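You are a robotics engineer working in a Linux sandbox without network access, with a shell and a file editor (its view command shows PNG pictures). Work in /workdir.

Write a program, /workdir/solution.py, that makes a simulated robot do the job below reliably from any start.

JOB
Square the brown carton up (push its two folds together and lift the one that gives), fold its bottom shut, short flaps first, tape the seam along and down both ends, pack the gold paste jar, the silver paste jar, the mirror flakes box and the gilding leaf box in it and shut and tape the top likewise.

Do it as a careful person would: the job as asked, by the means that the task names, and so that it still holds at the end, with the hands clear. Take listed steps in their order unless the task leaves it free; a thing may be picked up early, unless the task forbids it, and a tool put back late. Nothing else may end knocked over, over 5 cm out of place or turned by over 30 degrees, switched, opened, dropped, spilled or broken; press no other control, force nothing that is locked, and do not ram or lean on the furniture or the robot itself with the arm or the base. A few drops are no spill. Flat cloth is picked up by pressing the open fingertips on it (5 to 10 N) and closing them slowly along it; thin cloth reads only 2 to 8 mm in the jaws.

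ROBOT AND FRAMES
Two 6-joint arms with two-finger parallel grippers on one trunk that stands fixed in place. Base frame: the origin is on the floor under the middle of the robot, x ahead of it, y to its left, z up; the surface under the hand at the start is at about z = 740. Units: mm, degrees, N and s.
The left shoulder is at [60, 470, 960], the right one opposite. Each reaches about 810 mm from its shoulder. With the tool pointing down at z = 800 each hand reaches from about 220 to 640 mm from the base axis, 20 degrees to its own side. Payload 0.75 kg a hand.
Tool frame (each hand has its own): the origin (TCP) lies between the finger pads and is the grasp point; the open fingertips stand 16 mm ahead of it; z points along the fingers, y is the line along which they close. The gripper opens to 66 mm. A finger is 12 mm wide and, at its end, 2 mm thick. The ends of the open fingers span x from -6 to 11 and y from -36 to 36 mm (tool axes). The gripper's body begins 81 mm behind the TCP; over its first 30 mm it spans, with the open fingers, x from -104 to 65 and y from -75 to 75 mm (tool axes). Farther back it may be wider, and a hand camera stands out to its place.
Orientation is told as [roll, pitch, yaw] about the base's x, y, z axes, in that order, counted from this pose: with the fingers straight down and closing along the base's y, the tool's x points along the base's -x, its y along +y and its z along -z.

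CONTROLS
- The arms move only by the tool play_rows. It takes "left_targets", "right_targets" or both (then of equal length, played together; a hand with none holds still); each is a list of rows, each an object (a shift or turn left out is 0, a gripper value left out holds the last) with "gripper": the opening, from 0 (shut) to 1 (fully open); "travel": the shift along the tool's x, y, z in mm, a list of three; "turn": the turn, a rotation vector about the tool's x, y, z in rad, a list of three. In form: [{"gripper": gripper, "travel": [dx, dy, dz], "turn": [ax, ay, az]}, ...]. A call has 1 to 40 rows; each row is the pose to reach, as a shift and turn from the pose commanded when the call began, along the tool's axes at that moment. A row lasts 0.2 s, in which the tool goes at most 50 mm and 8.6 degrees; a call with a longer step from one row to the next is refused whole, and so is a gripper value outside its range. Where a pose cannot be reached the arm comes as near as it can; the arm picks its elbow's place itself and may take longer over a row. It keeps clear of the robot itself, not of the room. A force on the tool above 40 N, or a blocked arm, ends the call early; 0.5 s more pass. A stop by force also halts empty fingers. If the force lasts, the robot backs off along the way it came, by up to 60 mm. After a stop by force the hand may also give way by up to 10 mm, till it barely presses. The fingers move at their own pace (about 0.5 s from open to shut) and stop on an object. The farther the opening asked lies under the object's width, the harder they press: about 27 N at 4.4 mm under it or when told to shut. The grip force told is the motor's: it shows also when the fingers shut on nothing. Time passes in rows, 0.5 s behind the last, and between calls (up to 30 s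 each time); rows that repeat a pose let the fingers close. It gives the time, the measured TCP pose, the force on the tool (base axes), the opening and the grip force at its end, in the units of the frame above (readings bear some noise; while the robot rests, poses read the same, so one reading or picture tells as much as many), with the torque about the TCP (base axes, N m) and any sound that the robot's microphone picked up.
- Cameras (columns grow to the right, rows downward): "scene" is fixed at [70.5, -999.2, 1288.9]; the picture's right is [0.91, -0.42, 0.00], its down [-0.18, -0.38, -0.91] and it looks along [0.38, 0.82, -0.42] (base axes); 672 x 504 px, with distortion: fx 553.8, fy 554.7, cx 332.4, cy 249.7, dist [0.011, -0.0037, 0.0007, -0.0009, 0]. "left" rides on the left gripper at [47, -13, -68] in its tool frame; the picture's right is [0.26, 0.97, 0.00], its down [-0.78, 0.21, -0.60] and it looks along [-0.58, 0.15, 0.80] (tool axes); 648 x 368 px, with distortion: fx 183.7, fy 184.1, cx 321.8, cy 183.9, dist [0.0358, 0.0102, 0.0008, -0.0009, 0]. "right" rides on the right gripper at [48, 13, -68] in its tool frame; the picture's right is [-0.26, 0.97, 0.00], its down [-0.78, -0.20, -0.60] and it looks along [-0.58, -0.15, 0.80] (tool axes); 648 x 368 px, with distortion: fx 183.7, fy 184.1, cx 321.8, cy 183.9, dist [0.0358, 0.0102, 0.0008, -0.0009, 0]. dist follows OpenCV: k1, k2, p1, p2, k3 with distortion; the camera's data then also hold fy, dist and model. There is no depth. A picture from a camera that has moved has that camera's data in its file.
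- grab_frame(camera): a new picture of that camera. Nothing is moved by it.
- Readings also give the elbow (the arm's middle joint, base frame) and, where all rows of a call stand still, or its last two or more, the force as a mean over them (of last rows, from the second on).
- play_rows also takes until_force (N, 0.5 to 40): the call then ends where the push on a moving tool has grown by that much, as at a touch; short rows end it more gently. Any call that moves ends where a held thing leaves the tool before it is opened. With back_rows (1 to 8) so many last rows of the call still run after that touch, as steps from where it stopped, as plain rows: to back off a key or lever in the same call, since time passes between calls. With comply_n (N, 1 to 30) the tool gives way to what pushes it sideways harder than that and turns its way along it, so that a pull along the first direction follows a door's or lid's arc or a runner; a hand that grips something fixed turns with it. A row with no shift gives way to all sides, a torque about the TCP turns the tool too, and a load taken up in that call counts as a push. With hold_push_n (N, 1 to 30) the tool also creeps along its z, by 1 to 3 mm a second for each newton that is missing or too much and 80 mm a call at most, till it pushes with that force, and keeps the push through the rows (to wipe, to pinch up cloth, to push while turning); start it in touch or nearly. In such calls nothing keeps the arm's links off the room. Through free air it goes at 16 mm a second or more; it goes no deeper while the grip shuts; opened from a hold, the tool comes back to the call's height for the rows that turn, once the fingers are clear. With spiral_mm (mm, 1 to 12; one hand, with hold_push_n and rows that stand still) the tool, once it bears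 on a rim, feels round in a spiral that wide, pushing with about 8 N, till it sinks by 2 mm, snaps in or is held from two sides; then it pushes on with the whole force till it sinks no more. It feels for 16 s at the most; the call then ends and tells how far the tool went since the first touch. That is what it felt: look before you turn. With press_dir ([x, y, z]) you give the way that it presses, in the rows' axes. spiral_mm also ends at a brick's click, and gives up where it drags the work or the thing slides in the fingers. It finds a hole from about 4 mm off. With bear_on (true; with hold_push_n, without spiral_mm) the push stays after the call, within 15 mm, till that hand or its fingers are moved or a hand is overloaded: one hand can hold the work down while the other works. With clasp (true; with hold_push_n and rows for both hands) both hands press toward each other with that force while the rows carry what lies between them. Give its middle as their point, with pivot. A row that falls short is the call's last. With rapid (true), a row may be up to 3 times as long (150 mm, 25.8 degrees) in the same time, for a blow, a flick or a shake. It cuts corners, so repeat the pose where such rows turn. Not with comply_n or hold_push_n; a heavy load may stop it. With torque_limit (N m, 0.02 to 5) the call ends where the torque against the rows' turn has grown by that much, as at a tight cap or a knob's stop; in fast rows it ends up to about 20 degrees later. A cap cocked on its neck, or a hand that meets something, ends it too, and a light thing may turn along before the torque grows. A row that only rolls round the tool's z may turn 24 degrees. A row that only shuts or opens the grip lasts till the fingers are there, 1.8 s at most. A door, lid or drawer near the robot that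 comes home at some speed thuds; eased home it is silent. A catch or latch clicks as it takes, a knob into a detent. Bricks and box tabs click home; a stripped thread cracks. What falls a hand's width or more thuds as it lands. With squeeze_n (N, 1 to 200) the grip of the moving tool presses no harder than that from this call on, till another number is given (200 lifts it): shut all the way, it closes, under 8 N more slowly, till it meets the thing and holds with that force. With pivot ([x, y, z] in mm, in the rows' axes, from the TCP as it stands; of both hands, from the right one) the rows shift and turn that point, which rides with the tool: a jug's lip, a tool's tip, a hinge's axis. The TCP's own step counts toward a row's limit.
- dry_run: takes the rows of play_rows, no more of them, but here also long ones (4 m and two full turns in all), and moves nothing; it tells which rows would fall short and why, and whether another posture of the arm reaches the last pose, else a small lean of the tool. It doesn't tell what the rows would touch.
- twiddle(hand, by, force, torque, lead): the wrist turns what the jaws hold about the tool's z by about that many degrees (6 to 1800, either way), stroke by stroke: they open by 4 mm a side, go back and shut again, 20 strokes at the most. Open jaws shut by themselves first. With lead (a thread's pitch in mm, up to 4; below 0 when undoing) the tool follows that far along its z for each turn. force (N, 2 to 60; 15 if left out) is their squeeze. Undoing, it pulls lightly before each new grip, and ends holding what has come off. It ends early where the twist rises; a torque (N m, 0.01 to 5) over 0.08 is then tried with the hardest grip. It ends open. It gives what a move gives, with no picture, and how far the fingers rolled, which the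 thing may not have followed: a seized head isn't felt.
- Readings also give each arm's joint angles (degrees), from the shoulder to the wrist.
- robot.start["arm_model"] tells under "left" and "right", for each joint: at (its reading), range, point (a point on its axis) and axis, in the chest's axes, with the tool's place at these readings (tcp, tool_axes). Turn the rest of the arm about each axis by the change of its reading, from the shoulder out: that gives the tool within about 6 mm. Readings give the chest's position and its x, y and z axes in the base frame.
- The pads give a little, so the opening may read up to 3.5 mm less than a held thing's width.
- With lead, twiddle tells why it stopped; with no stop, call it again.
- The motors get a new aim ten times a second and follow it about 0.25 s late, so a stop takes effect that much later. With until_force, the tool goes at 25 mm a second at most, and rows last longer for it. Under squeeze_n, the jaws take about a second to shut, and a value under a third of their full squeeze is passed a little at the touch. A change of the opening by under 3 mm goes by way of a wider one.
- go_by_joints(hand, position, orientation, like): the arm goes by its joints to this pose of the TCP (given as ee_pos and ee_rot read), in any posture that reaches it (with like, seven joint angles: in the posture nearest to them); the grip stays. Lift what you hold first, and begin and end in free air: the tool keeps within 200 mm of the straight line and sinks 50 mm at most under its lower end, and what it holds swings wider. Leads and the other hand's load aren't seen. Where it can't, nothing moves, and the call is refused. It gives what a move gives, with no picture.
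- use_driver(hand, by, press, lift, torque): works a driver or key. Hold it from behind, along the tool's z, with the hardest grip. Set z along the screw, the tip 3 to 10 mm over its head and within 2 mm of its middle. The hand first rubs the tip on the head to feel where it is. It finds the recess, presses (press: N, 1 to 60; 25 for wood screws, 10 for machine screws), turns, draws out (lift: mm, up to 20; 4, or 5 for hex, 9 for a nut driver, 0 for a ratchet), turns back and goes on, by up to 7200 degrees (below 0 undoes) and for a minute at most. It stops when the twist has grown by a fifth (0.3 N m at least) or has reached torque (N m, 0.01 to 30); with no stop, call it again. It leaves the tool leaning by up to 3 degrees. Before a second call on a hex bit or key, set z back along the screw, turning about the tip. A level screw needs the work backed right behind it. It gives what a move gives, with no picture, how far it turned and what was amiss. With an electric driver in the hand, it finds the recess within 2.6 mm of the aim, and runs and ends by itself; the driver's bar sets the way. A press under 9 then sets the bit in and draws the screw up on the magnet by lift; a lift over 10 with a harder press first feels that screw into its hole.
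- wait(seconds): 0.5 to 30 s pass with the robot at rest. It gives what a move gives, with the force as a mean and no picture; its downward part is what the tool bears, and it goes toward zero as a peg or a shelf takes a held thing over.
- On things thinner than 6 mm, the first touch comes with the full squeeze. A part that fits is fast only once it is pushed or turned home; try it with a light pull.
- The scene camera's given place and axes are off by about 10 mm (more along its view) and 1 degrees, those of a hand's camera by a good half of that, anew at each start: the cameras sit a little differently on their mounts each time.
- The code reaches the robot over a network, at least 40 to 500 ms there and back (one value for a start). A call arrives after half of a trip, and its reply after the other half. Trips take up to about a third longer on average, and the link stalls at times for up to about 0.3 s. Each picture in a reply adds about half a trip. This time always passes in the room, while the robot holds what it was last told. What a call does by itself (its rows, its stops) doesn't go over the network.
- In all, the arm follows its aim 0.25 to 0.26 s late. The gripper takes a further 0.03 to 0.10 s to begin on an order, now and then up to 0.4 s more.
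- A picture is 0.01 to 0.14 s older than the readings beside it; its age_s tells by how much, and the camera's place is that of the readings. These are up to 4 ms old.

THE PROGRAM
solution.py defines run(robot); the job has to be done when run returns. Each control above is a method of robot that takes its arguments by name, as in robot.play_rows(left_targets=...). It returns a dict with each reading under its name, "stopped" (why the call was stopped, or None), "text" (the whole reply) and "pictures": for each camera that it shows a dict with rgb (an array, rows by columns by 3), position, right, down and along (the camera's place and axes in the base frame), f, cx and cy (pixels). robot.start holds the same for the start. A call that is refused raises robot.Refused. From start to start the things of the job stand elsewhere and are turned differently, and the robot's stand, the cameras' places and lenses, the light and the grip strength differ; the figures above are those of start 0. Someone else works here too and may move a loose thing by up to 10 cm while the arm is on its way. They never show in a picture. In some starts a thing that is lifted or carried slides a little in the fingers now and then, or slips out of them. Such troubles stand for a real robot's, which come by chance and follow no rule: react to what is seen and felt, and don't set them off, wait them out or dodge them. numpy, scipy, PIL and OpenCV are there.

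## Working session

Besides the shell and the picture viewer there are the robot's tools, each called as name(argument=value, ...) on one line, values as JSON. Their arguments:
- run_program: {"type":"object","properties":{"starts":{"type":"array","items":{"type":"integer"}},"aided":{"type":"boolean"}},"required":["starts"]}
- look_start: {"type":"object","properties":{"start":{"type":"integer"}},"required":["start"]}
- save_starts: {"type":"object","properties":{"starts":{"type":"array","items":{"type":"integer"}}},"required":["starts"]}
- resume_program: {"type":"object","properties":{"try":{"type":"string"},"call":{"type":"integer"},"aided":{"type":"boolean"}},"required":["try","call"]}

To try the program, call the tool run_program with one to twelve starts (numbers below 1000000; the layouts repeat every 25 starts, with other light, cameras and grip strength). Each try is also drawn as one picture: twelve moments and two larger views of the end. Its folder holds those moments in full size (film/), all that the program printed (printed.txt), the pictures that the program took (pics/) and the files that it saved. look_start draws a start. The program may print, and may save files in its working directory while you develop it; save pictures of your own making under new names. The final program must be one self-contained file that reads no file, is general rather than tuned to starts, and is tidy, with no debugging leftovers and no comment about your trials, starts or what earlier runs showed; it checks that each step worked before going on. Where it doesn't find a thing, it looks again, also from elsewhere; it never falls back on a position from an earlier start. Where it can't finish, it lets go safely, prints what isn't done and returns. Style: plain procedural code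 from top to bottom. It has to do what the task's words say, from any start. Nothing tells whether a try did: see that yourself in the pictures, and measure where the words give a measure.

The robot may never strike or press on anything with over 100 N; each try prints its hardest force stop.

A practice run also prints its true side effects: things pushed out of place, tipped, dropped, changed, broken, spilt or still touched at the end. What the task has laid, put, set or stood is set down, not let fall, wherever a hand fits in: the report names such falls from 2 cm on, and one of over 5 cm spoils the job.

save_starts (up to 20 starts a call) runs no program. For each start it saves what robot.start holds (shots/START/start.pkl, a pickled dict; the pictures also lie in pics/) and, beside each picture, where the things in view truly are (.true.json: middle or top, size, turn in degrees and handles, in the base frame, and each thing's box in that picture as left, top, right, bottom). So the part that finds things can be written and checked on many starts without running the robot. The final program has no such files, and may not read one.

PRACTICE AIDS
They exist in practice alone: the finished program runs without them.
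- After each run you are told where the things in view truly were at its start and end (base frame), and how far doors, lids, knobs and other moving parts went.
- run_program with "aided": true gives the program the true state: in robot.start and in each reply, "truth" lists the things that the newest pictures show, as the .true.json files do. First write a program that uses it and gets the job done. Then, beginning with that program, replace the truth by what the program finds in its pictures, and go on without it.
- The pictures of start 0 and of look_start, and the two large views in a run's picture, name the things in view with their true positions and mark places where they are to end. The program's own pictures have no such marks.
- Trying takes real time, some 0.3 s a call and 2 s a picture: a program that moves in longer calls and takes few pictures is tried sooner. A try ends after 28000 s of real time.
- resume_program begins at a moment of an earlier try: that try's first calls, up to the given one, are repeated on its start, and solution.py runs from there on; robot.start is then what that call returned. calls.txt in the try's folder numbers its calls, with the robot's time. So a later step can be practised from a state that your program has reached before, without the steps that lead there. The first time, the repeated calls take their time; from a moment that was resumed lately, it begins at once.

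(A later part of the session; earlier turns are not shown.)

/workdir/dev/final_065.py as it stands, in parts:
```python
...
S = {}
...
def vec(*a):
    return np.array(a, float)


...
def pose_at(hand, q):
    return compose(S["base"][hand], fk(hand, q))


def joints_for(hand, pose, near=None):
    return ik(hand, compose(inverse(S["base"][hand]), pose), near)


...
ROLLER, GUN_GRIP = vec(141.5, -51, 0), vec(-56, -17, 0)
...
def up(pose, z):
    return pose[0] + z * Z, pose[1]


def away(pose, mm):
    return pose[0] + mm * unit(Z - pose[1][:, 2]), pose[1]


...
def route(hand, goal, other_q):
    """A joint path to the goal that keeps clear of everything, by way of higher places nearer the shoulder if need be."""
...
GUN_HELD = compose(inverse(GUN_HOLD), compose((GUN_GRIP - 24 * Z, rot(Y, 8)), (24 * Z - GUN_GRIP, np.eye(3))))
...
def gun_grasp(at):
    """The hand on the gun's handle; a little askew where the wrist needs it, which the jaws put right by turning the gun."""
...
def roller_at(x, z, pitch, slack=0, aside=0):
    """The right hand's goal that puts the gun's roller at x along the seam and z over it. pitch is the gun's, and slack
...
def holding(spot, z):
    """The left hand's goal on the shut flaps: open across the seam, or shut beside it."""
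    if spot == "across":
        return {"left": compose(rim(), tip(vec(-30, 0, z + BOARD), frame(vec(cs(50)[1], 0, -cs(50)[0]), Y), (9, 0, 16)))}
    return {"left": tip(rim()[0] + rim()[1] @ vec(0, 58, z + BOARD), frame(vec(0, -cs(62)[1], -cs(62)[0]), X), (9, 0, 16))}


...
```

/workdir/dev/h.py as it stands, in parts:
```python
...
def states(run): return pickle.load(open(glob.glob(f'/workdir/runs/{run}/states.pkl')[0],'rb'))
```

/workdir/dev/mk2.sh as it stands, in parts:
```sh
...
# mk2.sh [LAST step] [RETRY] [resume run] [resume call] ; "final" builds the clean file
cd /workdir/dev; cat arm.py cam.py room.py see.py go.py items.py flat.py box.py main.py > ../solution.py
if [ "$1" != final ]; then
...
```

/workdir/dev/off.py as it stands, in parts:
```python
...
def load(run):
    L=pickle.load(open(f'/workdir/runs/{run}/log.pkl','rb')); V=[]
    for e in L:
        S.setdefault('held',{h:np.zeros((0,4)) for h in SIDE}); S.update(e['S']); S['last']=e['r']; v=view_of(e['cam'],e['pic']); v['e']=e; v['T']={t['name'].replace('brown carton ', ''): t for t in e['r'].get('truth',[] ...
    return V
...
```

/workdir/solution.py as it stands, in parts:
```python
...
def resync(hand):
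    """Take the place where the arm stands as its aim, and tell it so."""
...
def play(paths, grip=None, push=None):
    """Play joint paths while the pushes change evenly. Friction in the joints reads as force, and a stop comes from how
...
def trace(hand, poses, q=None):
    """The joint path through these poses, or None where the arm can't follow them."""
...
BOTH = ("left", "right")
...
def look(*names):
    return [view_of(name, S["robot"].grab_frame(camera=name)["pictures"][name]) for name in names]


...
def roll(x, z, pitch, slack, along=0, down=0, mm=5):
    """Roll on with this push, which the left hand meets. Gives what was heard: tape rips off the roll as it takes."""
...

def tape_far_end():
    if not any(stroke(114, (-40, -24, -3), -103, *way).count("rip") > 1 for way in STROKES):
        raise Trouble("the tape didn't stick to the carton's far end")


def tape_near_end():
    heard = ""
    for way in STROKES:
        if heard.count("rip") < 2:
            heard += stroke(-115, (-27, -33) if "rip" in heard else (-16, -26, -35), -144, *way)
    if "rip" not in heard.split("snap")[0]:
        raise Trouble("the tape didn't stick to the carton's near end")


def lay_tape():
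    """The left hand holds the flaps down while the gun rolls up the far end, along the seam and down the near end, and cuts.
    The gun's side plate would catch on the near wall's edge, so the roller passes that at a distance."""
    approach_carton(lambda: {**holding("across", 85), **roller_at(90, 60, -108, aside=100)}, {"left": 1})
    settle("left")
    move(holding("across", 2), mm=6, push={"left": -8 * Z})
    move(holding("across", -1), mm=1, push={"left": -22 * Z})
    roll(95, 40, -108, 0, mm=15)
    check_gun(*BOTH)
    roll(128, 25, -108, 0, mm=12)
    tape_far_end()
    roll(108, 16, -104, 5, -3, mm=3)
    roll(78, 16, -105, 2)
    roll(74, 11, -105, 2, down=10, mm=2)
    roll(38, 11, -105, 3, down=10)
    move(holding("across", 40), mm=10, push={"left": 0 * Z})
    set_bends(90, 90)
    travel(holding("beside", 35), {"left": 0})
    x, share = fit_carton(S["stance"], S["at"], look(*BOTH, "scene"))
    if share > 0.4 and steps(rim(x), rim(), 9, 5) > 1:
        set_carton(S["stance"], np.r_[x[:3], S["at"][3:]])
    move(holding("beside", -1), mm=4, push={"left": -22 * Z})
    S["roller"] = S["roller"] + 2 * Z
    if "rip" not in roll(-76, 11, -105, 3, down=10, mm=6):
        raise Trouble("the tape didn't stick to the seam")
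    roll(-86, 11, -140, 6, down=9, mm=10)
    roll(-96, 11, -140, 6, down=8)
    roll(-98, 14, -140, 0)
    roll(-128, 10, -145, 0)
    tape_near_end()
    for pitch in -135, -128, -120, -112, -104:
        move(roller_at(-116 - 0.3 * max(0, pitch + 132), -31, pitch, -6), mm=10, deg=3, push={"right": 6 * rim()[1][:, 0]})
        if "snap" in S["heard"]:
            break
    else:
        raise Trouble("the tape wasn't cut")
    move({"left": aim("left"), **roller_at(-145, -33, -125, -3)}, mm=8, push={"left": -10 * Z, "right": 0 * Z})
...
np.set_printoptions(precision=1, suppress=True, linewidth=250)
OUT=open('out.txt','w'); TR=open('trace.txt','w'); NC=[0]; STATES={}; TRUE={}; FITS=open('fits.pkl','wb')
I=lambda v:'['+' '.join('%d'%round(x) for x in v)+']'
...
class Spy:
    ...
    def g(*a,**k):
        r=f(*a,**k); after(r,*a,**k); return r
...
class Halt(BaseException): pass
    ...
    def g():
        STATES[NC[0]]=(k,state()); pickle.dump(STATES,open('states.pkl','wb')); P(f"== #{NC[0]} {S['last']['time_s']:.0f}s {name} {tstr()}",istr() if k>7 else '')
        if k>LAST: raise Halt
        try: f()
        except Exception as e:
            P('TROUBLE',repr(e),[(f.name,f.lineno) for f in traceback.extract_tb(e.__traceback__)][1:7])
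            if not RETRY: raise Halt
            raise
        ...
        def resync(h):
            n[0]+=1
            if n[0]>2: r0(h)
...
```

```bash
cd /workdir/dev; cat arm.py
```

```text
from contextlib import suppress
from functools import partial
from itertools import islice, product

import cv2
import numpy as np
from scipy.ndimage import correlate1d, gaussian_filter1d
from scipy.optimize import least_squares
from scipy.spatial.transform import Rotation as Rot

X, Y, Z = np.eye(3)
TABLE = 740.0
SIDE = {"left": -1, "right": 1}
DOWN = np.diag([-1.0, 1.0, -1.0])
FLANGE = np.array([[0, 0, 1.0], [0, 1, 0], [-1, 0, 0]])
HAND = 199.744
Q_MIN = np.array([-175, -104, 2, -175, -105, -175.0])
Q_MAX = np.array([175, 70, 178, 175, 126, 175.0])
# How far the servos give, in degrees per N m, and the dead band of their friction.
GIVE = np.array([0.3, 0.185, 0.12, 0.6, 0.3, 0.6])
STICK = np.array([0.13, 0.55, 0.42, 0.1, 0.2, 0.15])
STICK_LOAD = np.array([0, 0.08, 0, 0, 0, 0])
NOTHING = np.zeros((0, 4))

S = {}


class Trouble(Exception):
    pass


def vec(*a):
    return np.array(a, float)


def unit(v):
    return np.asarray(v, float) / (np.linalg.norm(v, axis=-1, keepdims=True) + 1e-12)


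def cs(deg):
    return np.cos(np.radians(deg)), np.sin(np.radians(deg))


def rot(axis, deg):
    return cv2.Rodrigues(np.asarray(axis, float) * np.radians(deg))[0]


def turn_of(R):
    return Rot.from_matrix(R).as_rotvec(degrees=True)


def wrap(a, period=360):
    return (a + period / 2) % period - period / 2


def frame(z, y):
    """Tool axes with the fingers along z and closing as nearly along y as can be."""
    z = unit(z)
    y = unit(y - z * (z @ y))
    return np.column_stack([np.cross(y, z), y, z])


def compose(a, b):
    return a[0] + a[1] @ b[0], a[1] @ b[1]


def inverse(a):
    return -a[1].T @ a[0], a[1].T


def nudge(a, x):
    return a[0] + x[:3], rot(x[3:6], 1) @ a[1]


def between(a, b, t):
    return a[0] + (b[0] - a[0]) * t, a[1] @ rot(turn_of(a[1].T @ b[1]), t)


def shoulder(hand):
    return vec(60, -470 * SIDE[hand], 960)


def chain(hand, q):
    """Tool pose, elbow, wrist and joint axes at the joint angles q."""
    s = SIDE[hand]
    R = rot(Z, s * q[0]) @ rot(Y, q[1])
    elbow = shoulder(hand) + R @ vec(59.55, 0, 300)
    R = R @ rot(Y, q[2] - 90)
    wrist = elbow + 300 * R[:, 0]
    axes = [s * Z, R[:, 1], R[:, 1], s * R[:, 0]]
    R = R @ rot(X, s * q[3]) @ rot(Y, q[4])
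    axes += [R[:, 1], s * R[:, 0]]
    R = R @ rot(X, s * q[5])
    return (wrist + HAND * R[:, 0], R @ FLANGE), elbow, wrist, np.array(axes)


def fk(hand, q):
    return chain(hand, q)[0]


def weight_torque(hand, q):
    (p, R), elbow, wrist, axes = chain(hand, q)
    base = shoulder(hand)
    kg, at = S["load"][hand]
    parts = [(0.79, base + 0.74 * (elbow - base), 2), (0.74, elbow + 0.57 * (wrist - elbow), 3),
             (0.81, p + R @ vec(-20, 0, -110), 6), (kg, p + R @ at, 6)]
    joints = np.array([base, base, elbow, wrist, wrist, wrist])
    torque = np.zeros(6)
    for mass, c, n in parts:
        arm = c - joints[:n]
        torque[:n] += mass * 9.81e-3 * (arm[:, 0] * axes[:n, 1] - arm[:, 1] * axes[:n, 0])
    return torque


def ik(hand, pose, near=None):
    """Joint angles for a tool pose (elbow up), or None where it is out of reach."""
    s = SIDE[hand]
    w = pose[0] - HAND * pose[1][:, 2] - shoulder(hand)
    d, upper = np.linalg.norm(w), np.hypot(59.55, 300)
    if not 20 < d < upper + 300:
        return None
    waist, rise = np.degrees([np.arctan2(w[1], w[0]), np.arcsin(w[2] / d)])
    q1 = 90 - rise - np.degrees(np.arccos((upper**2 + d * d - 300**2) / (2 * upper * d)) + np.arctan2(59.55, 300))
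    dip = np.degrees(np.arccos((300**2 + d * d - upper**2) / (600 * d))) - rise
    M = (rot(Z, waist) @ rot(Y, dip)).T @ pose[1] @ FLANGE.T
    a, b, c = np.degrees([np.arctan2(M[1, 0], -M[2, 0]), np.arccos(np.clip(M[0, 0], -1, 1)), np.arctan2(M[0, 1], M[0, 2])])
    ways = [vec(s * waist, q1, dip - q1 + 90, wrap(s * a + f), k * b, wrap(s * c + f)) for f, k in ((0, 1), (180, -1))]
    return ways[0] if near is None else min(ways, key=lambda q: np.abs(q - near).sum())


def read_pose(hand):
    r = S["last"]
    return vec(*r[hand + "_ee_pos"]), Rot.from_euler("xyz", r[hand + "_ee_rot"], degrees=True).as_matrix() @ DOWN


def read_joints(hand):
    told = np.delete(vec(*S["last"][hand + "_joint angles"]), 2)
    fine = ik(hand, read_pose(hand), told)
    return fine if fine is not None and np.abs(fine - told).max() < 0.5 else told


def true_joints(hand):
    return read_joints(hand) + S["offset"][hand]


def pose_at(hand, q):
    return compose(S["base"][hand], fk(hand, q))


def joints_for(hand, pose, near=None):
    return ik(hand, compose(inverse(S["base"][hand]), pose), near)


def tool(hand):
    return pose_at(hand, true_joints(hand))


def aim(hand):
    return pose_at(hand, S["aim"][hand])


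def width(hand):
    return S["last"][hand + "_gripper_width"]


def resend(hand):
    p, R = S["sent"][hand]
    S["last"] = S["robot"].go_by_joints(hand=hand, position=p.tolist(), like=S["last"][hand + "_joint angles"],
                                        orientation=Rot.from_matrix(R @ DOWN).as_euler("xyz", degrees=True).tolist())


def resync(hand):
    """Take the place where the arm stands as its aim, and tell it so."""
    for key in "lean", "trim":
        S[key][hand] = np.zeros(6)
    S["aim"][hand] = true_joints(hand)
    S["sent"][hand] = command(hand, S["aim"][hand], np.zeros(3))
    resend(hand)


def begin(robot):
    S.clear()
    S.update(robot=robot, last=robot.start, sent={}, aim={}, lean={}, trim={}, push={}, grip={h: 1.0 for h in SIDE},
             offset={h: np.zeros(6) for h in SIDE}, mount={h: np.zeros(6) for h in ("left", "right", "scene")},
             load={h: (0.0, np.zeros(3)) for h in SIDE}, held={h: NOTHING for h in SIDE},
             base={h: (np.zeros(3), np.eye(3)) for h in SIDE}, point={h: np.zeros(3) for h in SIDE},
             holds={h: None for h in SIDE}, gain={},
             size=dict(ITEMS), items={}, packed={}, maybe=[], faint=[], needed=[])


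def push_torque(hand, q, force):
    (p, R), elbow, wrist, axes = chain(hand, q)
    return np.cross(axes, p + R @ S["point"][hand] - np.array([shoulder(hand)] * 2 + [elbow] + [wrist] * 3)) @ force / 1000


def command(hand, q, force, eased=False):
    """The pose to ask for so that the soft, sticky joints come to rest at q and push with this force."""
    S["lean"][hand] = np.clip(S["lean"][hand] + (q - S["aim"][hand]) / 0.12, -1, 1)
    S["aim"][hand], S["push"][hand] = q, force
    torque = push_torque(hand, q, force) - weight_torque(hand, q)
    ahead = S["lean"][hand] * (STICK + STICK_LOAD * np.abs(torque)) * (not eased)
    return fk(hand, q - S["offset"][hand] + GIVE * torque + ahead + S["trim"][hand])


def steps(a, b, mm, deg):
    return max(np.linalg.norm(b[0] - a[0]) / mm, np.linalg.norm(turn_of(a[1].T @ b[1])) / deg)


def send(poses):
    """Play rows that lead through these poses. Gives the reason if the call was stopped."""
    rows = {}
    for h in poses:
        moves = [compose(inverse(S["sent"][h]), pose) for pose in poses[h]]
        rows[h + "_targets"] = [{"gripper": S["grip"][h], "travel": p.tolist(), "turn": np.radians(turn_of(R)).tolist()} for p, R in moves]
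    S["last"] = S["robot"].play_rows(**rows)
    S["sent"].update({h: poses[h][-1] for h in poses})
    S["heard"] += str(S["last"].get("heard"))
    return S["last"]["stopped"]


def pace(hand, a, b):
    """The rows that a joint step takes; a stretched or laden arm goes slowly."""
    laden = S["load"][hand][0] > 0
    return max(abs(b[1] - a[1]) / 2.4, abs(b[2] - a[2]) / 4.5) * (laden or min(a[2], b[2]) < 50)


def play(paths, grip=None, push=None):
    """Play joint paths while the pushes change evenly. Friction in the joints reads as force, and a stop comes from how
    much that reading changes within a call, so a strained arm is eased in a call of its own first."""
    S["heard"] = ""
    strained = [h for h in paths if np.linalg.norm(S["last"][h + "_contact_force"] + S["push"][h]) > 14]
    why = strained and send({h: [command(h, S["aim"][h], S["push"][h], True)] for h in strained})
    S["grip"].update(grip or {})
    count = max(map(len, paths.values()))
    paths = {h: np.array(path + path[-1:] * (count - len(path))) for h, path in paths.items()}
    push = {h: (push or {}).get(h, S["push"][h]) for h in paths}
    forces = {h: np.linspace(S["push"][h], push[h], count + 1) for h in paths}
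    asked = {h: [S["sent"][h]] for h in paths}
    for k in range(count):
        n = max(pace(h, S["aim"][h], paths[h][k]) for h in paths)
        new = {h: command(h, paths[h][k], forces[h][k + 1]) for h in paths}
        n = int(max(n, *(steps(asked[h][-1], new[h], 49, 8.4) for h in paths))) + 1
        for h in paths:
            asked[h] += [between(asked[h][-1], new[h], (i + 1) / n) for i in range(n)]
    for first in range(1, len(asked[h]), 40):
        why = why or send({h: asked[h][first:first + 40] for h in paths})
    if not why and any(steps(tool(h), aim(h), 45, 14) > 1 for h in paths):
        why = "a hand didn't get where it was sent"
    if why:
        for h in SIDE:
            (resync if h in paths else resend)(h)
        if "left the tool" not in why or any(S["holds"].values()):
            raise Trouble(why)
        k = np.argmin(sum(np.abs(paths[h] - S["aim"][h]).sum(1) for h in paths))
        play({h: list(paths[h][k:]) for h in paths}, push=push)


def solve(hand, poses, q=None):
    q = S["aim"][hand] if q is None else q
    path = []
    for pose in poses:
        q, before = joints_for(hand, pose, q), q
        if q is None or (q < Q_MIN + 1).any() or (q > Q_MAX - 1).any() or np.abs(q - before).max() > 45:
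            raise Trouble(f"the {hand} hand can't reach {np.round(pose[0])}")
        path.append(q)
    return path


def move(goals, mm=30, deg=7, grip=None, push=None):
    """Straight moves of one or both hands, at mm and deg a row."""
    n = int(max(steps(aim(h), g, mm, deg) for h, g in goals.items())) + 1
    play({h: solve(h, [between(aim(h), g, (k + 1) / n) for k in range(n)]) for h, g in goals.items()}, grip, push)


def swing_path(hand, goal, q0):
    """Joint path through free air: the wrist turns by its joints while the fingertips keep to a line."""
    q1, p0 = joints_for(hand, goal), pose_at(hand, q0)[0]
    if q1 is None:
        raise Trouble(f"the {hand} hand can't reach {np.round(goal[0])}")
    n = int(max(np.abs(q1 - q0).max() / 7.5, np.linalg.norm(goal[0] - p0) / 42)) + 1
    path = []
    for t in np.arange(1, n + 1) / n:
        q = q0 + (q1 - q0) * t
        low = p0[2] + (goal[0][2] - p0[2]) * t - pose_at(hand, q)[0][2]
        reach = np.linalg.norm((fk(hand, q)[0] - shoulder(hand))[:2])
        q[1] -= np.degrees(max(low, 0) / reach)
        path.append(q)
    return path


def swing(goals, grip=None):
    play({h: swing_path(h, g, S["aim"][h]) for h, g in goals.items()}, grip)


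def hold(hands, rows=1, grip=None, push=None):
    play({h: [S["aim"][h]] * rows for h in hands}, grip, push)


def jaws(hand, opening):
    hold([hand], 2, {hand: opening})
    return width(hand)


def settle(*hands, within=1.5):
    """In free air: creep on until the hands are where they were sent."""
    for _ in range(3):
        off = [h for h in hands if np.linalg.norm(tool(h)[0] - aim(h)[0]) > within]
        if not off:
            return
        for h in off:
            miss = S["aim"][h] - true_joints(h)
            stuck = miss * S["lean"][h] > 0
            S["trim"][h] = np.clip(np.where(stuck, S["trim"][h] + 0.8 * miss, 0.5 * S["trim"][h] + 0.3 * miss), -1.5, 1.5)
            S["lean"][h] = np.where(np.abs(miss) > 0.08, np.sign(miss), S["lean"][h])
        hold(off)
```

```bash
cd /workdir/dev; cat > lat.py <<'E'
import re,glob,sys,numpy as np
rows=[]
for f in sorted(sum((glob.glob(f'/workdir/runs/{r}*/trace.txt') for r in sys.argv[1:]),[])):
    src=open(f.replace('trace.txt','solution.py')).read().split('\n')
    cur={}
    for l in open(f):
        m=re.match(r'#(\d+) \d+s tape>lay_tape:(\d+) .*gun\[(.*?)\]\[(.*?)\] roller\[(.*?)\](.*)',l)
        if not m: continue
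        code=src[int(m[2])-1]; r=list(map(int,m[5].split())); g=list(map(int,m[4].split()))
        if 'roll(95, 40' in code:
            cur={'name':f.split('/')[-2],'n':m[1],'far':[],'near':[]}; rows.append(cur)
        if not cur: continue
        if 'tape_far_end' in code: cur['far'].append(r[1])
        if 'roll(74' in code: cur['a']=r[1]
        if 'roll(38' in code: cur['b']=r[1]; cur['gb']=g[1]
        if 'roll(-76' in code: cur['c']=r[1]; cur['gc']=g[1]
        if 'roll(-96' in code: cur['d']=r[1]; cur['dx']=r[0]
        if 'roll(-128' in code: cur['e']=r[1]; cur['ge']=g[1]
        if 'roll(108' in code: cur['z108']=r[2]
        if 'tape_near_end' in code: cur['near'].append(r[1])
A=[]
for c in rows:
    if len(c['near'])>4:
        v=[c['far'][-1],c['a'],c['b'],c['c'],c['d'],c['e'],c['near'][4],c['dx'],c['z108'],len(c['near'])]; A.append(v)
        if abs(v[6])>8 or v[9]>9: print(c['name'],c['n'],v,c['gb'],c['gc'],c['ge'])
A=np.array(A); print(len(A)); print('far 74 38 -76 -96 -128 near | x(-96) z(108)'); print(A.mean(0).round(1),A.std(0).round(1),A.min(0),A.max(0),sep='\n'); print(np.corrcoef(A.T)[6].round(2)); print('near-c',(A[:,6]-A[:,3]).mean(),(A[:,6]-A[:,3]).std(),'near-d',(A[:,6]-A[:,4]).mean(),(A[:,6]-A[:,4]).std())
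E
python3 lat.py 058 059 06
```

```text
061_start184 207 [5, 6, 5, 7, 3, 10, 10, -88, 5, 6] 1 0 1
061_start198 509 [8, 8, 7, 8, 3, 7, 5, -89, 10, 11] 1 0 0
061_start51 218 [9, 9, 6, 9, 7, 8, 9, -89, 12, 11] 0 0 0
061_start51 502 [10, 11, 10, 11, 6, 8, 5, -88, 11, 11] -1 0 0
062_start197 475 [4, 8, 7, 6, 7, 7, 8, -92, 12, 26] 1 0 1
062_start217 239 [8, 8, 7, 9, 6, 7, 13, -89, 10, 6] -1 -1 -1
062_start217 514 [7, 8, 7, 8, 5, 4, 7, -95, 12, 26] 0 0 0
062_start218 222 [11, 11, 11, 18, 11, 13, 15, -81, 4, 6] -1 0 0
062_start224 494 [2, 6, 5, 7, 3, 2, 1, -91, 10, 11] 0 0 0
063_start215 656 [-4, -3, -5, 0, -2, -1, 0, -94, 13, 27] 2 2 1
064_start205 183 [6, 4, 2, 6, 7, 8, 9, -94, 10, 6] -1 -1 -1
064_start205 462 [2, -1, -2, 0, -1, -2, -1, -111, 15, 26] 0 0 -2
064_start210 213 [-3, -2, -1, 0, -9, -8, -10, -92, 13, 6] 5 5 3
064_start215 516 [0, 1, 1, 5, 3, 7, 10, -89, 9, 16] 0 -1 0
064_start216 183 [6, 6, 4, 9, 8, 10, 10, -93, 11, 6] 0 0 1
064_start219 204 [11, 13, 5, 6, 3, 11, 9, -91, 11, 11] 0 0 1
064_start220 226 [2, 2, 2, 5, 5, 7, 9, -90, 11, 6] 0 0 1
064_start223 518 [6, 5, 6, 7, 3, 9, 10, -91, 11, 11] 1 0 1
066_start303 240 [-2, -2, -6, -11, -13, -15, -14, -89, 9, 18] 2 0 0
066_start328 529 [-1, -1, -2, -8, -13, -10, -10, -87, 11, 6] 3 0 -1
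63
far 74 38 -76 -96 -128 near | x(-96) z(108)
[  3.    4.    2.    3.8   0.9   2.7   3.  -89.2   9.7   8.1]
[4.5 4.3 4.5 5.5 5.3 5.6 5.8 4.6 2.7 5.3]
[  -9   -5  -10  -11  -13  -15  -14 -111    3    6]
[ 11  13  12  18  11  13  15 -80  15  27]
[ 0.64  0.65  0.72  0.79  0.84  0.92  1.    0.05 -0.09  0.  ]
near-c -0.8095238095238095 3.67685658904685 near-d 2.126984126984127 3.1546995102145705
```

```bash
cd /workdir/dev; cat go.py
```

```text
BOTH = ("left", "right")
OTHER = {"left": "right", "right": "left"}
SHUT, OPEN = dict.fromkeys(BOTH, 0), dict.fromkeys(BOTH, 1)
WORK = vec(376, -30, -19)
REST = {h: (vec(310, -370 * SIDE[h], 1030), rot(Z, 20 * SIDE[h]) @ DOWN) for h in SIDE}


def tip(p, R, at=(3.5, 0, 16)):
    """The tool's pose that puts the fingertips at p."""
    return p - R @ at, R


def up(pose, z):
    return pose[0] + z * Z, pose[1]


def away(pose, mm):
    return pose[0] + mm * unit(Z - pose[1][:, 2]), pose[1]


def slant(F, a, b, heading):
    """The tool pointing down, turned by heading and then tipped about F's x and y."""
    return F @ rot(vec(a, b, 0), 1) @ rot(Z, heading) @ DOWN


def bearing(hand, p):
    return np.degrees(np.arctan2(p[1] - shoulder(hand)[1], p[0] - shoulder(hand)[0]))


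def stretch(hand, p):
    return np.linalg.norm(p[..., :2] - shoulder(hand)[:2], axis=-1)


def things(but=None):
    gun = gun_boxes(gun_on_table(S["gun"])) if but != "gun" and S["holds"]["right"] != "gun" else []
    return (S["carton"] if but != "carton" else []) + gun + [item_box(n, at) for n, at in S["items"].items() if n != but]


def route(hand, goal, other_q):
    """A joint path to the goal that keeps clear of everything, by way of higher places nearer the shoulder if need be."""
    start, best = aim(hand), (-999, None)
    for k, (rise, pull) in enumerate([(None, 0), (0, 15), (50, 30), (110, 70), (60, 150), (170, 130), (130, 240)]):
        stops = [] if rise is None else [
            (vec(*p[:2], max(start[0][2], goal[0][2]) + rise) - min(pull, stretch(hand, p) - 230) * vec(*cs(bearing(hand, p)), 0), R)
            for p, R in (start, goal)]
        path = [S["aim"][hand]]
        try:
            for stop in stops + [goal]:
                path += swing_path(hand, stop, path[-1])
        except Trouble:
            continue
        opening = 66 * S["grip"][hand]
        gap = min(clearance(hand, path[1:], things() + [TABLE_TOP, STAND], opening), arm_gap({hand: path, OTHER[hand]: [other_q]}, opening))
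        best = max(best, (gap - k / 2, path[1:]), key=lambda b: b[0])
        if gap > 15:
            break
    if best[0] < -8:
        raise Trouble(f"the {hand} hand has no clear way to {np.round(goal[0])}")
    return best[1]


def travel(goals, grip=None):
    """Move through free air, the hands in the order given where they can't go together."""
    ends, paths = dict(S["aim"]), {}
    S["grip"].update(grip or {})
    for hand, goal in goals.items():
        paths[hand] = route(hand, goal, ends[OTHER[hand]])
        ends[hand] = paths[hand][-1]
    if len(paths) == 1 or arm_gap(paths) > 15:
        return play(paths)
    for hand in paths:
        play({hand: paths[hand]})


def look(*names):
    return [view_of(name, S["robot"].grab_frame(camera=name)["pictures"][name]) for name in names]


def gaze(hand, target, far=370, steep=47, aside=0):
    """A pose on the hand's own side from which its camera sees the target over the fingers."""
    R = rot(Z, bearing(hand, target) + aside) @ rot(Y, steep - 90) @ DOWN
    eye = target - far * R[:, 2]
    return tip(eye, R @ rot(Y, 12), (48, 13 * SIDE[hand], -68))


def look_at(target, steep=47, aside=0):
    """Pictures of a place from the scene camera and from each free hand that can get a view of it."""
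    goals, ends = {}, dict(S["aim"])
    for hand in sorted((h for h in BOTH if not S["holds"][h]), key=lambda h: stretch(h, target)):
        for pose in [gaze(hand, target, far, s, aside) for far, s in ((370, steep), (350, 62), (330, 75), (450, 42), (560, 35))] + [REST[hand]]:
            path = trace(hand, [pose])
            if path and ease(path) > 6 and stretch(hand, pose[0]) > 260:
                with suppress(Trouble):
                    ends[hand], goals[hand] = route(hand, pose, ends[OTHER[hand]])[-1], pose
                    break
    travel(goals, {hand: 1 for hand in goals})
    return look(*goals, "scene")


SURVEY = {"left": [(330, 260, 1000, 0, 10, 0), (260, 100, 970, -20, -10, -10), (300, 120, 910, -20, -30, -50),
                   (400, 100, 920, -30, 20, -120), (460, 280, 890, -40, 40, 10), (360, 140, 920, -50, 20, 30),
                   (280, 300, 980, -50, -40, 130), (300, 240, 940, -40, 30, 20)],
          "right": [(380, -180, 1020, 0, 10, 30), (260, -160, 1000, 20, -20, 30), (280, -440, 1020, 10, -40, 60),
                    (400, -460, 940, 40, 10, 60), (330, -450, 1000, 0, 10, -10), (460, -460, 940, 50, -30, -110),
                    (260, -360, 960, 50, -30, -100), (400, -340, 980, 20, 10, 10)]}


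def survey():
    """Look the table over from many sides, calibrate on the flat carton and find everything."""
    views = []
    for order in range(8), range(6, -1, -1):
        for k in order:
            swing({h: (vec(*p[k][:3]) + 25 * (order.step < 0) * Z, slant(np.eye(3), *p[k][3:])) for h, p in SURVEY.items()})
            views += look(*BOTH)
        views += look("scene")
        balance_colours(views)
        at, share = calibrate(views)
        if share > 0.6:
            break
    else:
        raise Trouble("I can't make out the flat carton")
    set_carton("lying", np.r_[at, 2.2])
    S["room"] = map_table(views)
    S["gun"] = spot_gun(views)[0]
    for name in sorted(ITEMS, key=lambda n: "jar" in n):
        S["items"][name], share = spot_item(name, views)
        if share < 0.35:
            find_item(name, [])
    S["clutter"] = map_clutter(views, things())


def find(what, at, fit_at, spot, views):
    """Fit a thing where it was; if it isn't there, search pictures from other places. Once those have shown that a thing
    is merely hard to make out from close by, a faint match will do."""
    for k, place in enumerate([None, at[:2], at[:2], (420, 120), (520, -100), (420, -380)]):
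        if k:
            views = views[-4:] + look_at(vec(*place, TABLE), 62, 25 * (-1)**k)
        new, share = fit_at(at, views)
        moved = np.linalg.norm(new[:2] - at[:2])
        if not k and share > (0.3 if moved < 7 else 0.45):
            return new
        if not k and share > 0.1 and moved < 20 and what in S["faint"]:
            return at
        if k and share < 0.55:
            new, share = spot(views)
        if k and share > 0.35:
            S["faint"] += [what] * int(np.linalg.norm(new[:2] - at[:2]) < 6)
            return new
    raise Trouble(f"I can't find the {what}")


def find_item(name, views):
    S["items"][name] = find(name, S["items"][name], lambda at, v: fit_item(name, at, v), lambda v: spot_item(name, v), views)


def find_missing(views):
    """Look for the items that are no longer where they were. Gives their names."""
    names = missing(views)
    for name in names:
        try:
            find_item(name, views)
        except Trouble:
            S["faint"].append(name)
    return names


def carton_boxes(stance, x):
    """x holds the carton's place and turn, the angle between its walls and, standing, the bends of the upper flaps."""
    if stance == "lying":
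        return panels(lying(*x), x[3])
    high, lower = (116.3, 0) if stance == "on its flaps" else (47.3, 90)
    return panels((vec(x[0], x[1], TABLE + high), rot(Z, x[2])), x[3], [*x[4:]] + [lower] * 4)


def set_carton(stance, x):
    S.update(stance=stance, at=x, carton=carton_boxes(stance, x))


def set_bends(short, long):
    set_carton(S["stance"], np.r_[S["at"][:4], short, short, long, long])


def fit_carton(stance, x, views, wide=1):
    near = [("other", corners(box)) for box in things("carton")]
    sigma = np.r_[7 * wide, 7 * wide, 2.5 * wide**0.7, 3 if x[3] > 10 else 0.5, 7, 7, 7, 7][:len(x)]
    return fit(lambda v: carton_parts(carton_boxes(stance, v)) + near, x, sigma, views, 5 if wide == 1 else 10)


def find_carton():
    """Measure the carton from both sides, starting from how it should be or else from how it may be."""
    stance, at = S["stance"], S["at"]
    others = [np.r_[at[:3], wall] for wall in (2.2, 87, 65, 35)] if stance == "lying" else [
        np.r_[at[:4], a, a, b, c] for a, b, c in ((0, 0, 0), (80, 0, 0), (88, 45, 45), (88, 40, 0), (90, 90, 90), (0, -54, -54))]
    guesses = [(stance, at, 1), (stance, at, 3), *[(*m, 5) for m in S["maybe"]], *[(stance, x, 3) for x in others], (stance, at, 8)]
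    for steep, aside in (47, 0), (62, 20), (40, -20):
        views = look_at(np.mean([box[0] for box in S["carton"]], 0), steep, aside)
        best = None, None, 0.52
        for stance, x, wide in guesses:
            x, share = fit_carton(stance, x, views, wide)
            if share > best[2] + 0.04:
                best = stance, x, share
            if share > 0.7:
                break
        if best[0]:
            S["maybe"] = []
            set_carton(*best[:2])
            return find_missing(views)
    raise Trouble("the carton isn't as it should be")


def same_place(a, b):
    return np.linalg.norm(a[:2] - b[:2]) < 8 and abs(a[2] - b[2]) < 3.5


def approach_carton(goals, grip):
    """Bring the hands up to the carton, and again if it or an item has been moved meanwhile."""
    for _ in range(3):
        travel(goals(), grip)
        views, before = look(*BOTH, "scene"), S["at"]
        x, share = fit_carton(S["stance"], before, views)
        if share > 0.4 and same_place(x, before) and not missing(views):
            return
        find_carton()
        find_missing(views)
        keep_room()
        if same_place(before, S["at"]):
            return travel(goals(), grip)
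    raise Trouble("the carton keeps moving")
```

```bash
cd /workdir/dev; cat h.py | head -40; cat > t1.py <<'E'
import pickle,numpy as np
exec(open('/workdir/dev/final_065.py').read())
np.set_printoptions(precision=2,suppress=True,linewidth=200)
k,st=pickle.load(open('/workdir/runs/066_start303/states.pkl','rb'))[224]
S.update(st)
S["holds"]["right"], S["slid"], S["roller"] = "gun", np.zeros(3), vec(-1,0,-8)
p, R = GUN_HELD
S["load"]["right"], S["point"]["right"] = (0.45, p + 20 * R[:, 0]), p + R @ ROLLER
S["held"]["right"] = np.array([np.r_[p + R @ vec(x, y, 0), r] for x, y, r in ((-135, -17, 22), (36, 8, 58), (125, -40, 36))])
S["grip"]["right"]=0
def show(path):
    for i,q in enumerate(path):
        P,Rr=pose_at('right',q); c=Rr@S['load']['right'][1]; t=Rr.T@np.cross(c,vec(0,0,-4.4))/1000
        print(i,q.round(),P.round(),'tau',t,'roller',(P+Rr@S['point']['right']).round())
S['aim']['left']=joints_for('left',away(holding('beside',0)['left'],70))
for start in away(roller_at(-115,-35,-144,-6)['right'],70), roller_at(-140,60,-100)['right']:
    S['aim']['right']=joints_for('right',start)
    show([S['aim']['right']]+route('right',up(gun_grasp(S['gun']),55),S['aim']['left'])); print()
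E
python3 t1.py; grep -h 'left the tool' /workdir/runs/0[5-6]*/out.txt | grep -v crease_short | sed -E 's/; the comm.*//' | sort | uniq -c | sort -k4 | cut -c1-130
```

```text
import pickle,sys,glob
for f in 'arm cam room see go items flat box main'.split(): exec(compile(open(f'/workdir/dev/{f}.py').read(),f+'.py','exec'))
np.set_printoptions(precision=1, suppress=True, linewidth=200)
class R0: start={}
begin(R0)
def fits(run):
    V={};out=[]
    with open(glob.glob(f'/workdir/runs/{run}/fits.pkl')[0],'rb') as f:
        while 1:
            try: k,d=pickle.load(f)
            except EOFError: break
            if k=='view': V[d['id']]=d
            else: d['kind']=k; d['views']=[V[i] for i in d['views']]; out.append(d)
    return out
def states(run): return pickle.load(open(glob.glob(f'/workdir/runs/{run}/states.pkl')[0],'rb'))
0 [107.   7. 102. -75.  65.  33.] [  96.    4. 1078.] tau [-0.24 -0.03  0.3 ] roller [257. -39. 943.]
1 [108.   4. 102. -73.  67.  29.] [  95.  -10. 1104.] tau [-0.24 -0.03  0.3 ] roller [256. -53. 969.]
2 [109.   0. 101. -71.  69.  26.] [  94.  -25. 1128.] tau [-0.24 -0.03  0.3 ] roller [255. -69. 993.]
3 [102.  -2. 101. -66.  69.  30.] [ 146.  -43. 1127.] tau [-0.22 -0.03  0.28] roller [ 277. -103.  968.]
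4 [ 95.  -4. 101. -61.  70.  35.] [ 193.  -67. 1126.] tau [-0.2  -0.03  0.26] roller [ 291. -132.  947.]
5 [ 87.  -6. 101. -56.  70.  40.] [ 234.  -94. 1126.] tau [-0.18 -0.03  0.22] roller [ 298. -156.  930.]
6 [ 80.  -8. 101. -50.  70.  44.] [ 269. -124. 1125.] tau [-0.15 -0.04  0.19] roller [ 302. -173.  919.]
7 [ 73. -10. 101. -45.  70.  49.] [ 299. -155. 1125.] tau [-0.12 -0.05  0.14] roller [ 304. -185.  912.]
8 [ 66. -12. 101. -40.  70.  54.] [ 323. -187. 1125.] tau [-0.09 -0.07  0.1 ] roller [ 308. -191.  910.]
9 [ 58. -13. 101. -35.  71.  58.] [ 343. -220. 1125.] tau [-0.06 -0.09  0.06] roller [ 314. -193.  913.]
10 [ 51. -15. 100. -29.  71.  63.] [ 359. -251. 1125.] tau [-0.04 -0.11  0.01] roller [ 325. -194.  921.]
11 [ 44. -16. 100. -24.  71.  68.] [ 371. -282. 1125.] tau [-0.01 -0.14 -0.03] roller [ 340. -194.  932.]
12 [ 36. -17. 100. -19.  71.  72.] [ 381. -311. 1125.] tau [ 0.01 -0.17 -0.06] roller [ 360. -195.  946.]
13 [ 29. -18. 100. -14.  71.  77.] [ 389. -340. 1126.] tau [ 0.02 -0.2  -0.09] roller [ 385. -200.  963.]
14 [ 22. -18. 100.  -8.  72.  82.] [ 395. -367. 1126.] tau [ 0.03 -0.24 -0.12] roller [ 414. -210.  981.]
15 [ 15. -18. 100.  -3.  72.  86.] [ 400. -394. 1126.] tau [ 0.04 -0.27 -0.14] roller [ 446. -225. 1001.]
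16 [  7. -18. 100.   2.  72.  91.] [ 405. -420. 1127.] tau [ 0.04 -0.3  -0.15] roller [ 479. -249. 1020.]
17 [  0. -18. 100.   7.  72.  96.] [ 409. -447. 1127.] tau [ 0.04 -0.33 -0.15] roller [ 512. -280. 1040.]
18 [ -7. -18. 100.  13.  72. 100.] [ 412. -474. 1127.] tau [ 0.03 -0.35 -0.14] roller [ 544. -319. 1058.]
19 [-14. -17.  99.  18.  73. 105.] [ 415. -502. 1127.] tau [ 0.01 -0.37 -0.13] roller [ 573. -366. 1075.]
20 [-22. -16.  99.  23.  73. 110.] [ 416. -532. 1127.] tau [-0.01 -0.39 -0.11] roller [ 597. -422. 1091.]
21 [-29. -15.  99.  28.  73. 114.] [ 415. -564. 1128.] tau [-0.03 -0.4  -0.08] roller [ 613. -484. 1104.]
22 [-36. -13.  99.  34.  73. 119.] [ 412. -597. 1128.] tau [-0.06 -0.4  -0.05] roller [ 622. -553. 1114.]
23 [-36. -10. 102.  38.  69. 112.] [ 432. -598. 1098.] tau [-0.06 -0.4  -0.05] roller [ 639. -543. 1093.]
24 [-36.  -6. 105.  43.  64. 105.] [ 448. -599. 1067.] tau [-0.06 -0.4  -0.05] roller [ 654. -537. 1071.]
25 [-36.  -2. 109.  48.  60.  98.] [ 461. -600. 1034.] tau [-0.06 -0.4  -0.05] roller [ 666. -536. 1045.]
26 [-35.   1. 112.  53.  55.  91.] [ 470. -602. 1000.] tau [-0.06 -0.4  -0.05] roller [ 674. -538. 1015.]
27 [-35.   5. 115.  58.  50.  84.] [ 474. -604.  964.] tau [-0.06 -0.4  -0.05] roller [ 680. -543.  981.]
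28 [-35.   9. 118.  63.  46.  77.] [ 474. -606.  927.] tau [-0.05 -0.4  -0.05] roller [ 681. -548.  942.]
29 [-35.  12. 121.  68.  41.  70.] [ 469. -608.  888.] tau [-0.06 -0.4  -0.05] roller [ 677. -554.  898.]
30 [-35.  16. 124.  73.  37.  63.] [ 458. -608.  849.] tau [-0.06 -0.4  -0.05] roller [ 667. -560.  849.]
31 [-35.  20. 128.  77.  32.  56.] [ 440. -607.  810.] tau [-0.06 -0.4  -0.05] roller [ 650. -563.  796.]

0 [ 68.   5.  71.   1.  60. -16.] [ 249.    8. 1178.] tau [-0.1  -0.07  0.11] roller [250.  -8. 964.]
1 [ 68.   4.  68.   1.  64. -16.] [ 244.   -5. 1204.] tau [-0.1  -0.07  0.11] roller [244. -21. 990.]
2 [ 68.   2.  65.   1.  69. -16.] [ 238.  -20. 1228.] tau [-0.1  -0.07  0.11] roller [ 238.  -36. 1014.]
3 [63.  1. 66.  2. 70. -9.] [ 271.  -41. 1228.] tau [-0.07 -0.07  0.07] roller [ 246.  -49. 1015.]
4 [58.  1. 66.  4. 71. -2.] [ 302.  -65. 1228.] tau [-0.04 -0.07  0.03] roller [ 254.  -58. 1019.]
5 [53.  0. 66.  5. 72.  6.] [ 330.  -90. 1228.] tau [-0.02 -0.08 -0.  ] roller [ 263.  -65. 1026.]
6 [48. -1. 67.  7. 73. 13.] [ 355. -117. 1228.] tau [ 0.01 -0.09 -0.04] roller [ 274.  -71. 1035.]
7 [42. -1. 67.  9. 74. 20.] [ 378. -146. 1228.] tau [ 0.03 -0.11 -0.07] roller [ 289.  -75. 1046.]
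8 [37. -2. 68. 10. 75. 28.] [ 398. -176. 1228.] tau [ 0.05 -0.13 -0.1 ] roller [ 307.  -79. 1059.]
9 [32. -3. 68. 12. 76. 35.] [ 415. -207. 1228.] tau [ 0.07 -0.15 -0.13] roller [ 329.  -84. 1074.]
10 [27. -3. 69. 13. 77. 42.] [ 430. -238. 1228.] tau [ 0.08 -0.18 -0.16] roller [ 354.  -92. 1090.]
11 [21. -4. 69. 15. 78. 49.] [ 441. -270. 1228.] tau [ 0.09 -0.2  -0.18] roller [ 383. -103. 1106.]
12 [16. -4. 70. 16. 79. 57.] [ 451. -302. 1228.] tau [ 0.09 -0.23 -0.19] roller [ 414. -119. 1123.]
13 [11. -5. 70. 18. 81. 64.] [ 457. -334. 1228.] tau [ 0.09 -0.26 -0.2 ] roller [ 446. -139. 1139.]
14 [ 6. -5. 71. 19. 82. 71.] [ 461. -366. 1228.] tau [ 0.09 -0.28 -0.2 ] roller [ 479. -165. 1155.]
15 [ 1. -6. 71. 21. 83. 79.] [ 462. -398. 1228.] tau [ 0.08 -0.31 -0.2 ] roller [ 511. -197. 1169.]
16 [-5. -6. 72. 23. 84. 86.] [ 462. -429. 1228.] tau [ 0.07 -0.33 -0.19] roller [ 541. -235. 1182.]
17 [-10.  -7.  72.  24.  85.  93.] [ 458. -459. 1228.] tau [ 0.05 -0.35 -0.18] roller [ 568. -278. 1193.]
18 [-15.  -7.  73.  26.  86. 100.] [ 453. -489. 1228.] tau [ 0.04 -0.37 -0.16] roller [ 591. -327. 1202.]
19 [-20.  -8.  73.  27.  87. 108.] [ 446. -518. 1228.] tau [ 0.01 -0.38 -0.14] roller [ 609. -380. 1209.]
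20 [-26.  -8.  74.  29.  88. 115.] [ 436. -545. 1228.] tau [-0.01 -0.39 -0.11] roller [ 620. -436. 1214.]
21 [-31.  -8.  74.  30.  89. 122.] [ 425. -572. 1228.] tau [-0.03 -0.4  -0.08] roller [ 625. -494. 1215.]
22 [-36.  -9.  75.  32.  90. 130.] [ 412. -597. 1228.] tau [-0.06 -0.4  -0.05] roller [ 622. -553. 1215.]
23 [-36.  -6.  80.  36.  84. 122.] [ 439. -600. 1194.] tau [-0.06 -0.4  -0.05] roller [ 645. -540. 1190.]
24 [-36.  -3.  85.  41.  78. 115.] [ 462. -602. 1158.] tau [-0.06 -0.4  -0.05] roller [ 664. -532. 1165.]
25 [-36.  -0.  90.  46.  73. 108.] [ 480. -605. 1120.] tau [-0.06 -0.4  -0.05] roller [ 680. -529. 1137.]
26 [-35.   3.  96.  50.  67. 100.] [ 493. -607. 1079.] tau [-0.06 -0.39 -0.05] roller [ 693. -531. 1105.]
27 [-35.   5. 101.  55.  61.  93.] [ 502. -609. 1037.] tau [-0.05 -0.39 -0.05] roller [ 701. -536. 1068.]
28 [-35.   8. 106.  59.  55.  85.] [ 504. -611.  993.] tau [-0.05 -0.39 -0.05] roller [ 705. -543. 1025.]
29 [-35.  11. 112.  64.  49.  78.] [ 500. -613.  948.] tau [-0.05 -0.39 -0.05] roller [ 703. -551.  975.]
30 [-35.  14. 117.  68.  44.  71.] [ 488. -613.  901.] tau [-0.05 -0.4  -0.05] roller [ 695. -557.  920.]
31 [-35.  17. 122.  73.  38.  63.] [ 468. -611.  855.] tau [-0.06 -0.4  -0.05] roller [ 677. -562.  860.]
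32 [-35.  20. 128.  77.  32.  56.] [ 440. -607.  810.] tau [-0.06 -0.4  -0.05] roller [ 650. -563.  796.]

      1 #401 STOPPED >get_clear:1842 stopped in row 1 (right hand): the held thing left the tool
      1 #368 STOPPED >pack:1829 stopped in row 9 (left hand): the held thing left the tool
      1 #333 STOPPED >pack:1953 stopped in row 1 (left hand): the held thing left the tool
      1 #283 STOPPED >pack:1953 stopped in row 9 (left hand): the held thing left the tool
      1 #656 STOPPED get_>put_gun_back:1576 stopped in row 1 (right hand): the held thing left the tool
      1 #293 STOPPED get_>put_gun_back:1768 stopped in row 11 (right hand): the held thing left the tool
      1 TROUBLE Trouble('stopped in row 1 (left hand): the held thing left the tool
      1 TROUBLE Trouble('stopped in row 10 (right hand): the held thing left the tool
      2 TROUBLE Trouble('stopped in row 4 (left hand): the held thing left the tool
      1 TROUBLE Trouble('stopped in row 8 (right hand): the held thing left the tool
      2 TROUBLE Trouble('stopped in row 9 (left hand): the held thing left the tool
      1 TROUBLE Trouble('stopped in row 9 (right hand): the held thing left the tool
      1 #347 STOPPED pack>take_item:1081 stopped in row 4 (left hand): the held thing left the tool
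      1 #422 STOPPED pack>take_item:1090 stopped in row 4 (left hand): the held thing left the tool
      1 #206 STOPPED tape>lay_tape:1689 stopped in row 8 (right hand): the held thing left the tool
      1 #470 STOPPED tape>lay_tape:1759 stopped in row 10 (right hand): the held thing left the tool
      1 #202 STOPPED tape>lay_tape:1832 stopped in row 9 (right hand): the held thing left the tool
```

```bash
cd /workdir/dev; cat mk2.sh; ./mk2.sh 99 1 0; cat >> /workdir/solution.py <<'E'

def run(robot):
    k,st=pickle.load(open('/workdir/runs/066_start303/states.pkl','rb'))[224]
    r=Spy(robot); NC[0]=292
    S.update(st,robot=r,last=robot.start,heard='')
    S["holds"]["right"], S["slid"], S["roller"] = "gun", np.zeros(3), vec(-1,0,-8)
    S["gun's place"]=S["gun"]
    p, R = GUN_HELD
    S["load"]["right"], S["point"]["right"] = (0.45, p + 20 * R[:, 0]), p + R @ ROLLER
    S["held"]["right"] = np.array([np.r_[p + R @ vec(x, y, 0), r] for x, y, r in ((-135, -17, 22), (36, 8, 58), (125, -40, 36))])
    S["grip"]["right"]=S["grip"]["left"]=0
    for h in BOTH: resync(h)
    look('right','scene')
    path=[vec(*q) for q in [(-29,-15,99,28,73,114),(-36,-13,99,34,73,119),(-36,-10,102,38,69,112),(-36,-6,105,43,64,105),(-36,-2,109,48,60,98),(-35,1,112,53,55,91),(-35,5,115,58,50,84),(-35,9,118,63,46,77),(-35,12,121,68,41,70)]]
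    try:
        for q in path:
            play({'right':[q]}); look('right')
    except Trouble as e: print(e)
E
```

```text
#!/bin/bash
# mk2.sh [LAST step] [RETRY] [resume run] [resume call] ; "final" builds the clean file
cd /workdir/dev; cat arm.py cam.py room.py see.py go.py items.py flat.py box.py main.py > ../solution.py
if [ "$1" != final ]; then
echo "LAST=${1:-99}; RETRY=${2:-0}; INSPECT=${3:-0}" >> ../solution.py; cat dbg2.py >> ../solution.py; fi
mkdir -p /tmp/mock; cd /tmp/mock; python3 -c "exec(open('/workdir/solution.py').read())" && python3 -m pyflakes /workdir/solution.py 2>/dev/null | head; wc -l /workdir/solution.py
2158 /workdir/solution.py
```

resume_program(try="066_start303", call=292, aided=true)

```text
start 303: the program ran to its end; ended at 507 s after 11 calls; force stops 0; side effects: none; picture: runs/067_start303/film.png
truly, at the start (base frame, mm): brown carton middle [456.0, -247.0, 742.0], turned -28.0 degrees; gold paste jar middle [372.0, -47.0, 758.0], turned 172.0 degrees; brown carton inside top [437.0, -282.0, 813.0], turned -28.0 degrees; silver paste jar middle [566.0, -46.0, 758.0], turned 27.0 degrees; mirror flakes box middle [453.0, -38.0, 757.0], turned -89.0 degrees; gilding leaf box middle [463.0, 127.0, 754.0], turned -19.0 degrees; brown carton left bottom flap middle [393.0, -302.0, 748.0], turned to 0.0 degrees (shut 90.0, open 0.0); brown carton front bottom flap middle [418.0, -319.0, 742.0], turned to 0.0 degrees (shut 90.0, open 0.0); brown carton left wall middle [429.0, -233.0, 748.0], turned to 2.0 degrees (shut 90.0, open 0.0); brown carton back bottom flap middle [542.0, -384.0, 751.0], turned to 0.0 degrees (shut 90.0, open 0.0); brown carton right bottom flap middle [571.0, -394.0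, 744.0], turned to -0.0 degrees (shut 90.0, open 0.0); brown carton back wall middle [580.0, -312.0, 751.0], turned to 178.0 degrees (shut 90.0, open 0.0); red tape gun middle [501.0, -562.0, 769.0], turned 20.0 degrees; brown carton left top flap middle [465.0, -164.0, 748.0], turned to 0.0 degrees (shut 90.0, open 0.0); brown carton front top flap middle [493.0, -175.0, 742.0], turned to 0.0 degrees (shut 90.0, open 0.0); brown carton back top flap middle [617.0, -240.0, 751.0], turned to 0.0 degrees (shut 90.0, open 0.0)
truly, at the end (base frame, mm): brown carton middle [412.0, 41.0, 856.0], turned 172.0 degrees; gold paste jar middle [547.0, 202.0, 758.0], turned -158.0 degrees; brown carton inside top [402.0, -30.0, 896.0], turned 172.0 degrees; silver paste jar middle [587.0, -128.0, 758.0], turned 20.0 degrees; mirror flakes box middle [380.0, 164.0, 757.0], turned -63.0 degrees; gilding leaf box middle [479.0, 151.0, 754.0], turned -35.0 degrees; brown carton front bottom flap middle [407.0, 6.0, 902.0], turned to 90.4 degrees (shut 90.0, open 0.0); brown carton right bottom flap middle [338.0, -20.0, 897.0], turned to 91.4 degrees (shut 90.0, open 0.0); brown carton left bottom flap middle [469.0, -40.0, 897.0], turned to 92.3 degrees (shut 90.0, open 0.0); brown carton back bottom flap middle [399.0, -66.0, 902.0], turned to 90.2 degrees (shut 90.0, open 0.0); brown carton right wall middle [302.0, -16.0, 856.0], turned to 90.5 degrees (shut 90.0, open 0.0); brown carton left wall middle [504.0, -44.0, 856.0], turned to 90.5 degrees (shut 90.0, open 0.0); brown carton front top flap middle [412.0, 41.0, 775.0], turned to 0.9 degrees (shut 90.0, open 0.0); brown carton back wall middle [394.0, -101.0, 856.0], turned to 89.5 degrees (shut 90.0, open 0.0);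 brown carton right top flap middle [302.0, -16.0, 779.0], turned to 0.0 degrees (shut 90.0, open 0.0); brown carton left top flap middle [504.0, -44.0, 779.0], turned to 0.0 degrees (shut 90.0, open 0.0)
truly, parts that move: brown carton left bottom flap turns from 90 (shut) to 0 (open) degrees: 0 at the start, 0 to 154.6 on the way, 92.3 at the end; brown carton front bottom flap turns from 90 (shut) to 0 (open) degrees: 0 at the start, -0.9 to 90.4 on the way, 90.4 at the end; brown carton left wall turns from 90 (shut) to 0 (open) degrees: 2 at the start, 2 to 135 on the way, 90.5 at the end; brown carton back bottom flap turns from 90 (shut) to 0 (open) degrees: 0 at the start, -9.4 to 90.5 on the way, 90.2 at the end; brown carton right bottom flap turns from 90 (shut) to 0 (open) degrees: -0 at the start, -0 to 156.2 on the way, 91.4 at the end; brown carton back wall turns from 90 (shut) to 0 (open) degrees: 178 at the start, 45 to 178 on the way, 89.5 at the end; brown carton left top flap turns from 90 (shut) to 0 (open) degrees: 0 at the start, 0 to 0 on the way, 0 at the end; brown carton front top flap turns from 90 (shut) to 0 (open) degrees: 0 at the start, 0 to 2.4 on the way, 0.9 at the end
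stopped in row 1 (right hand): the held thing left the tool; the commanded pose is now the measured one
```

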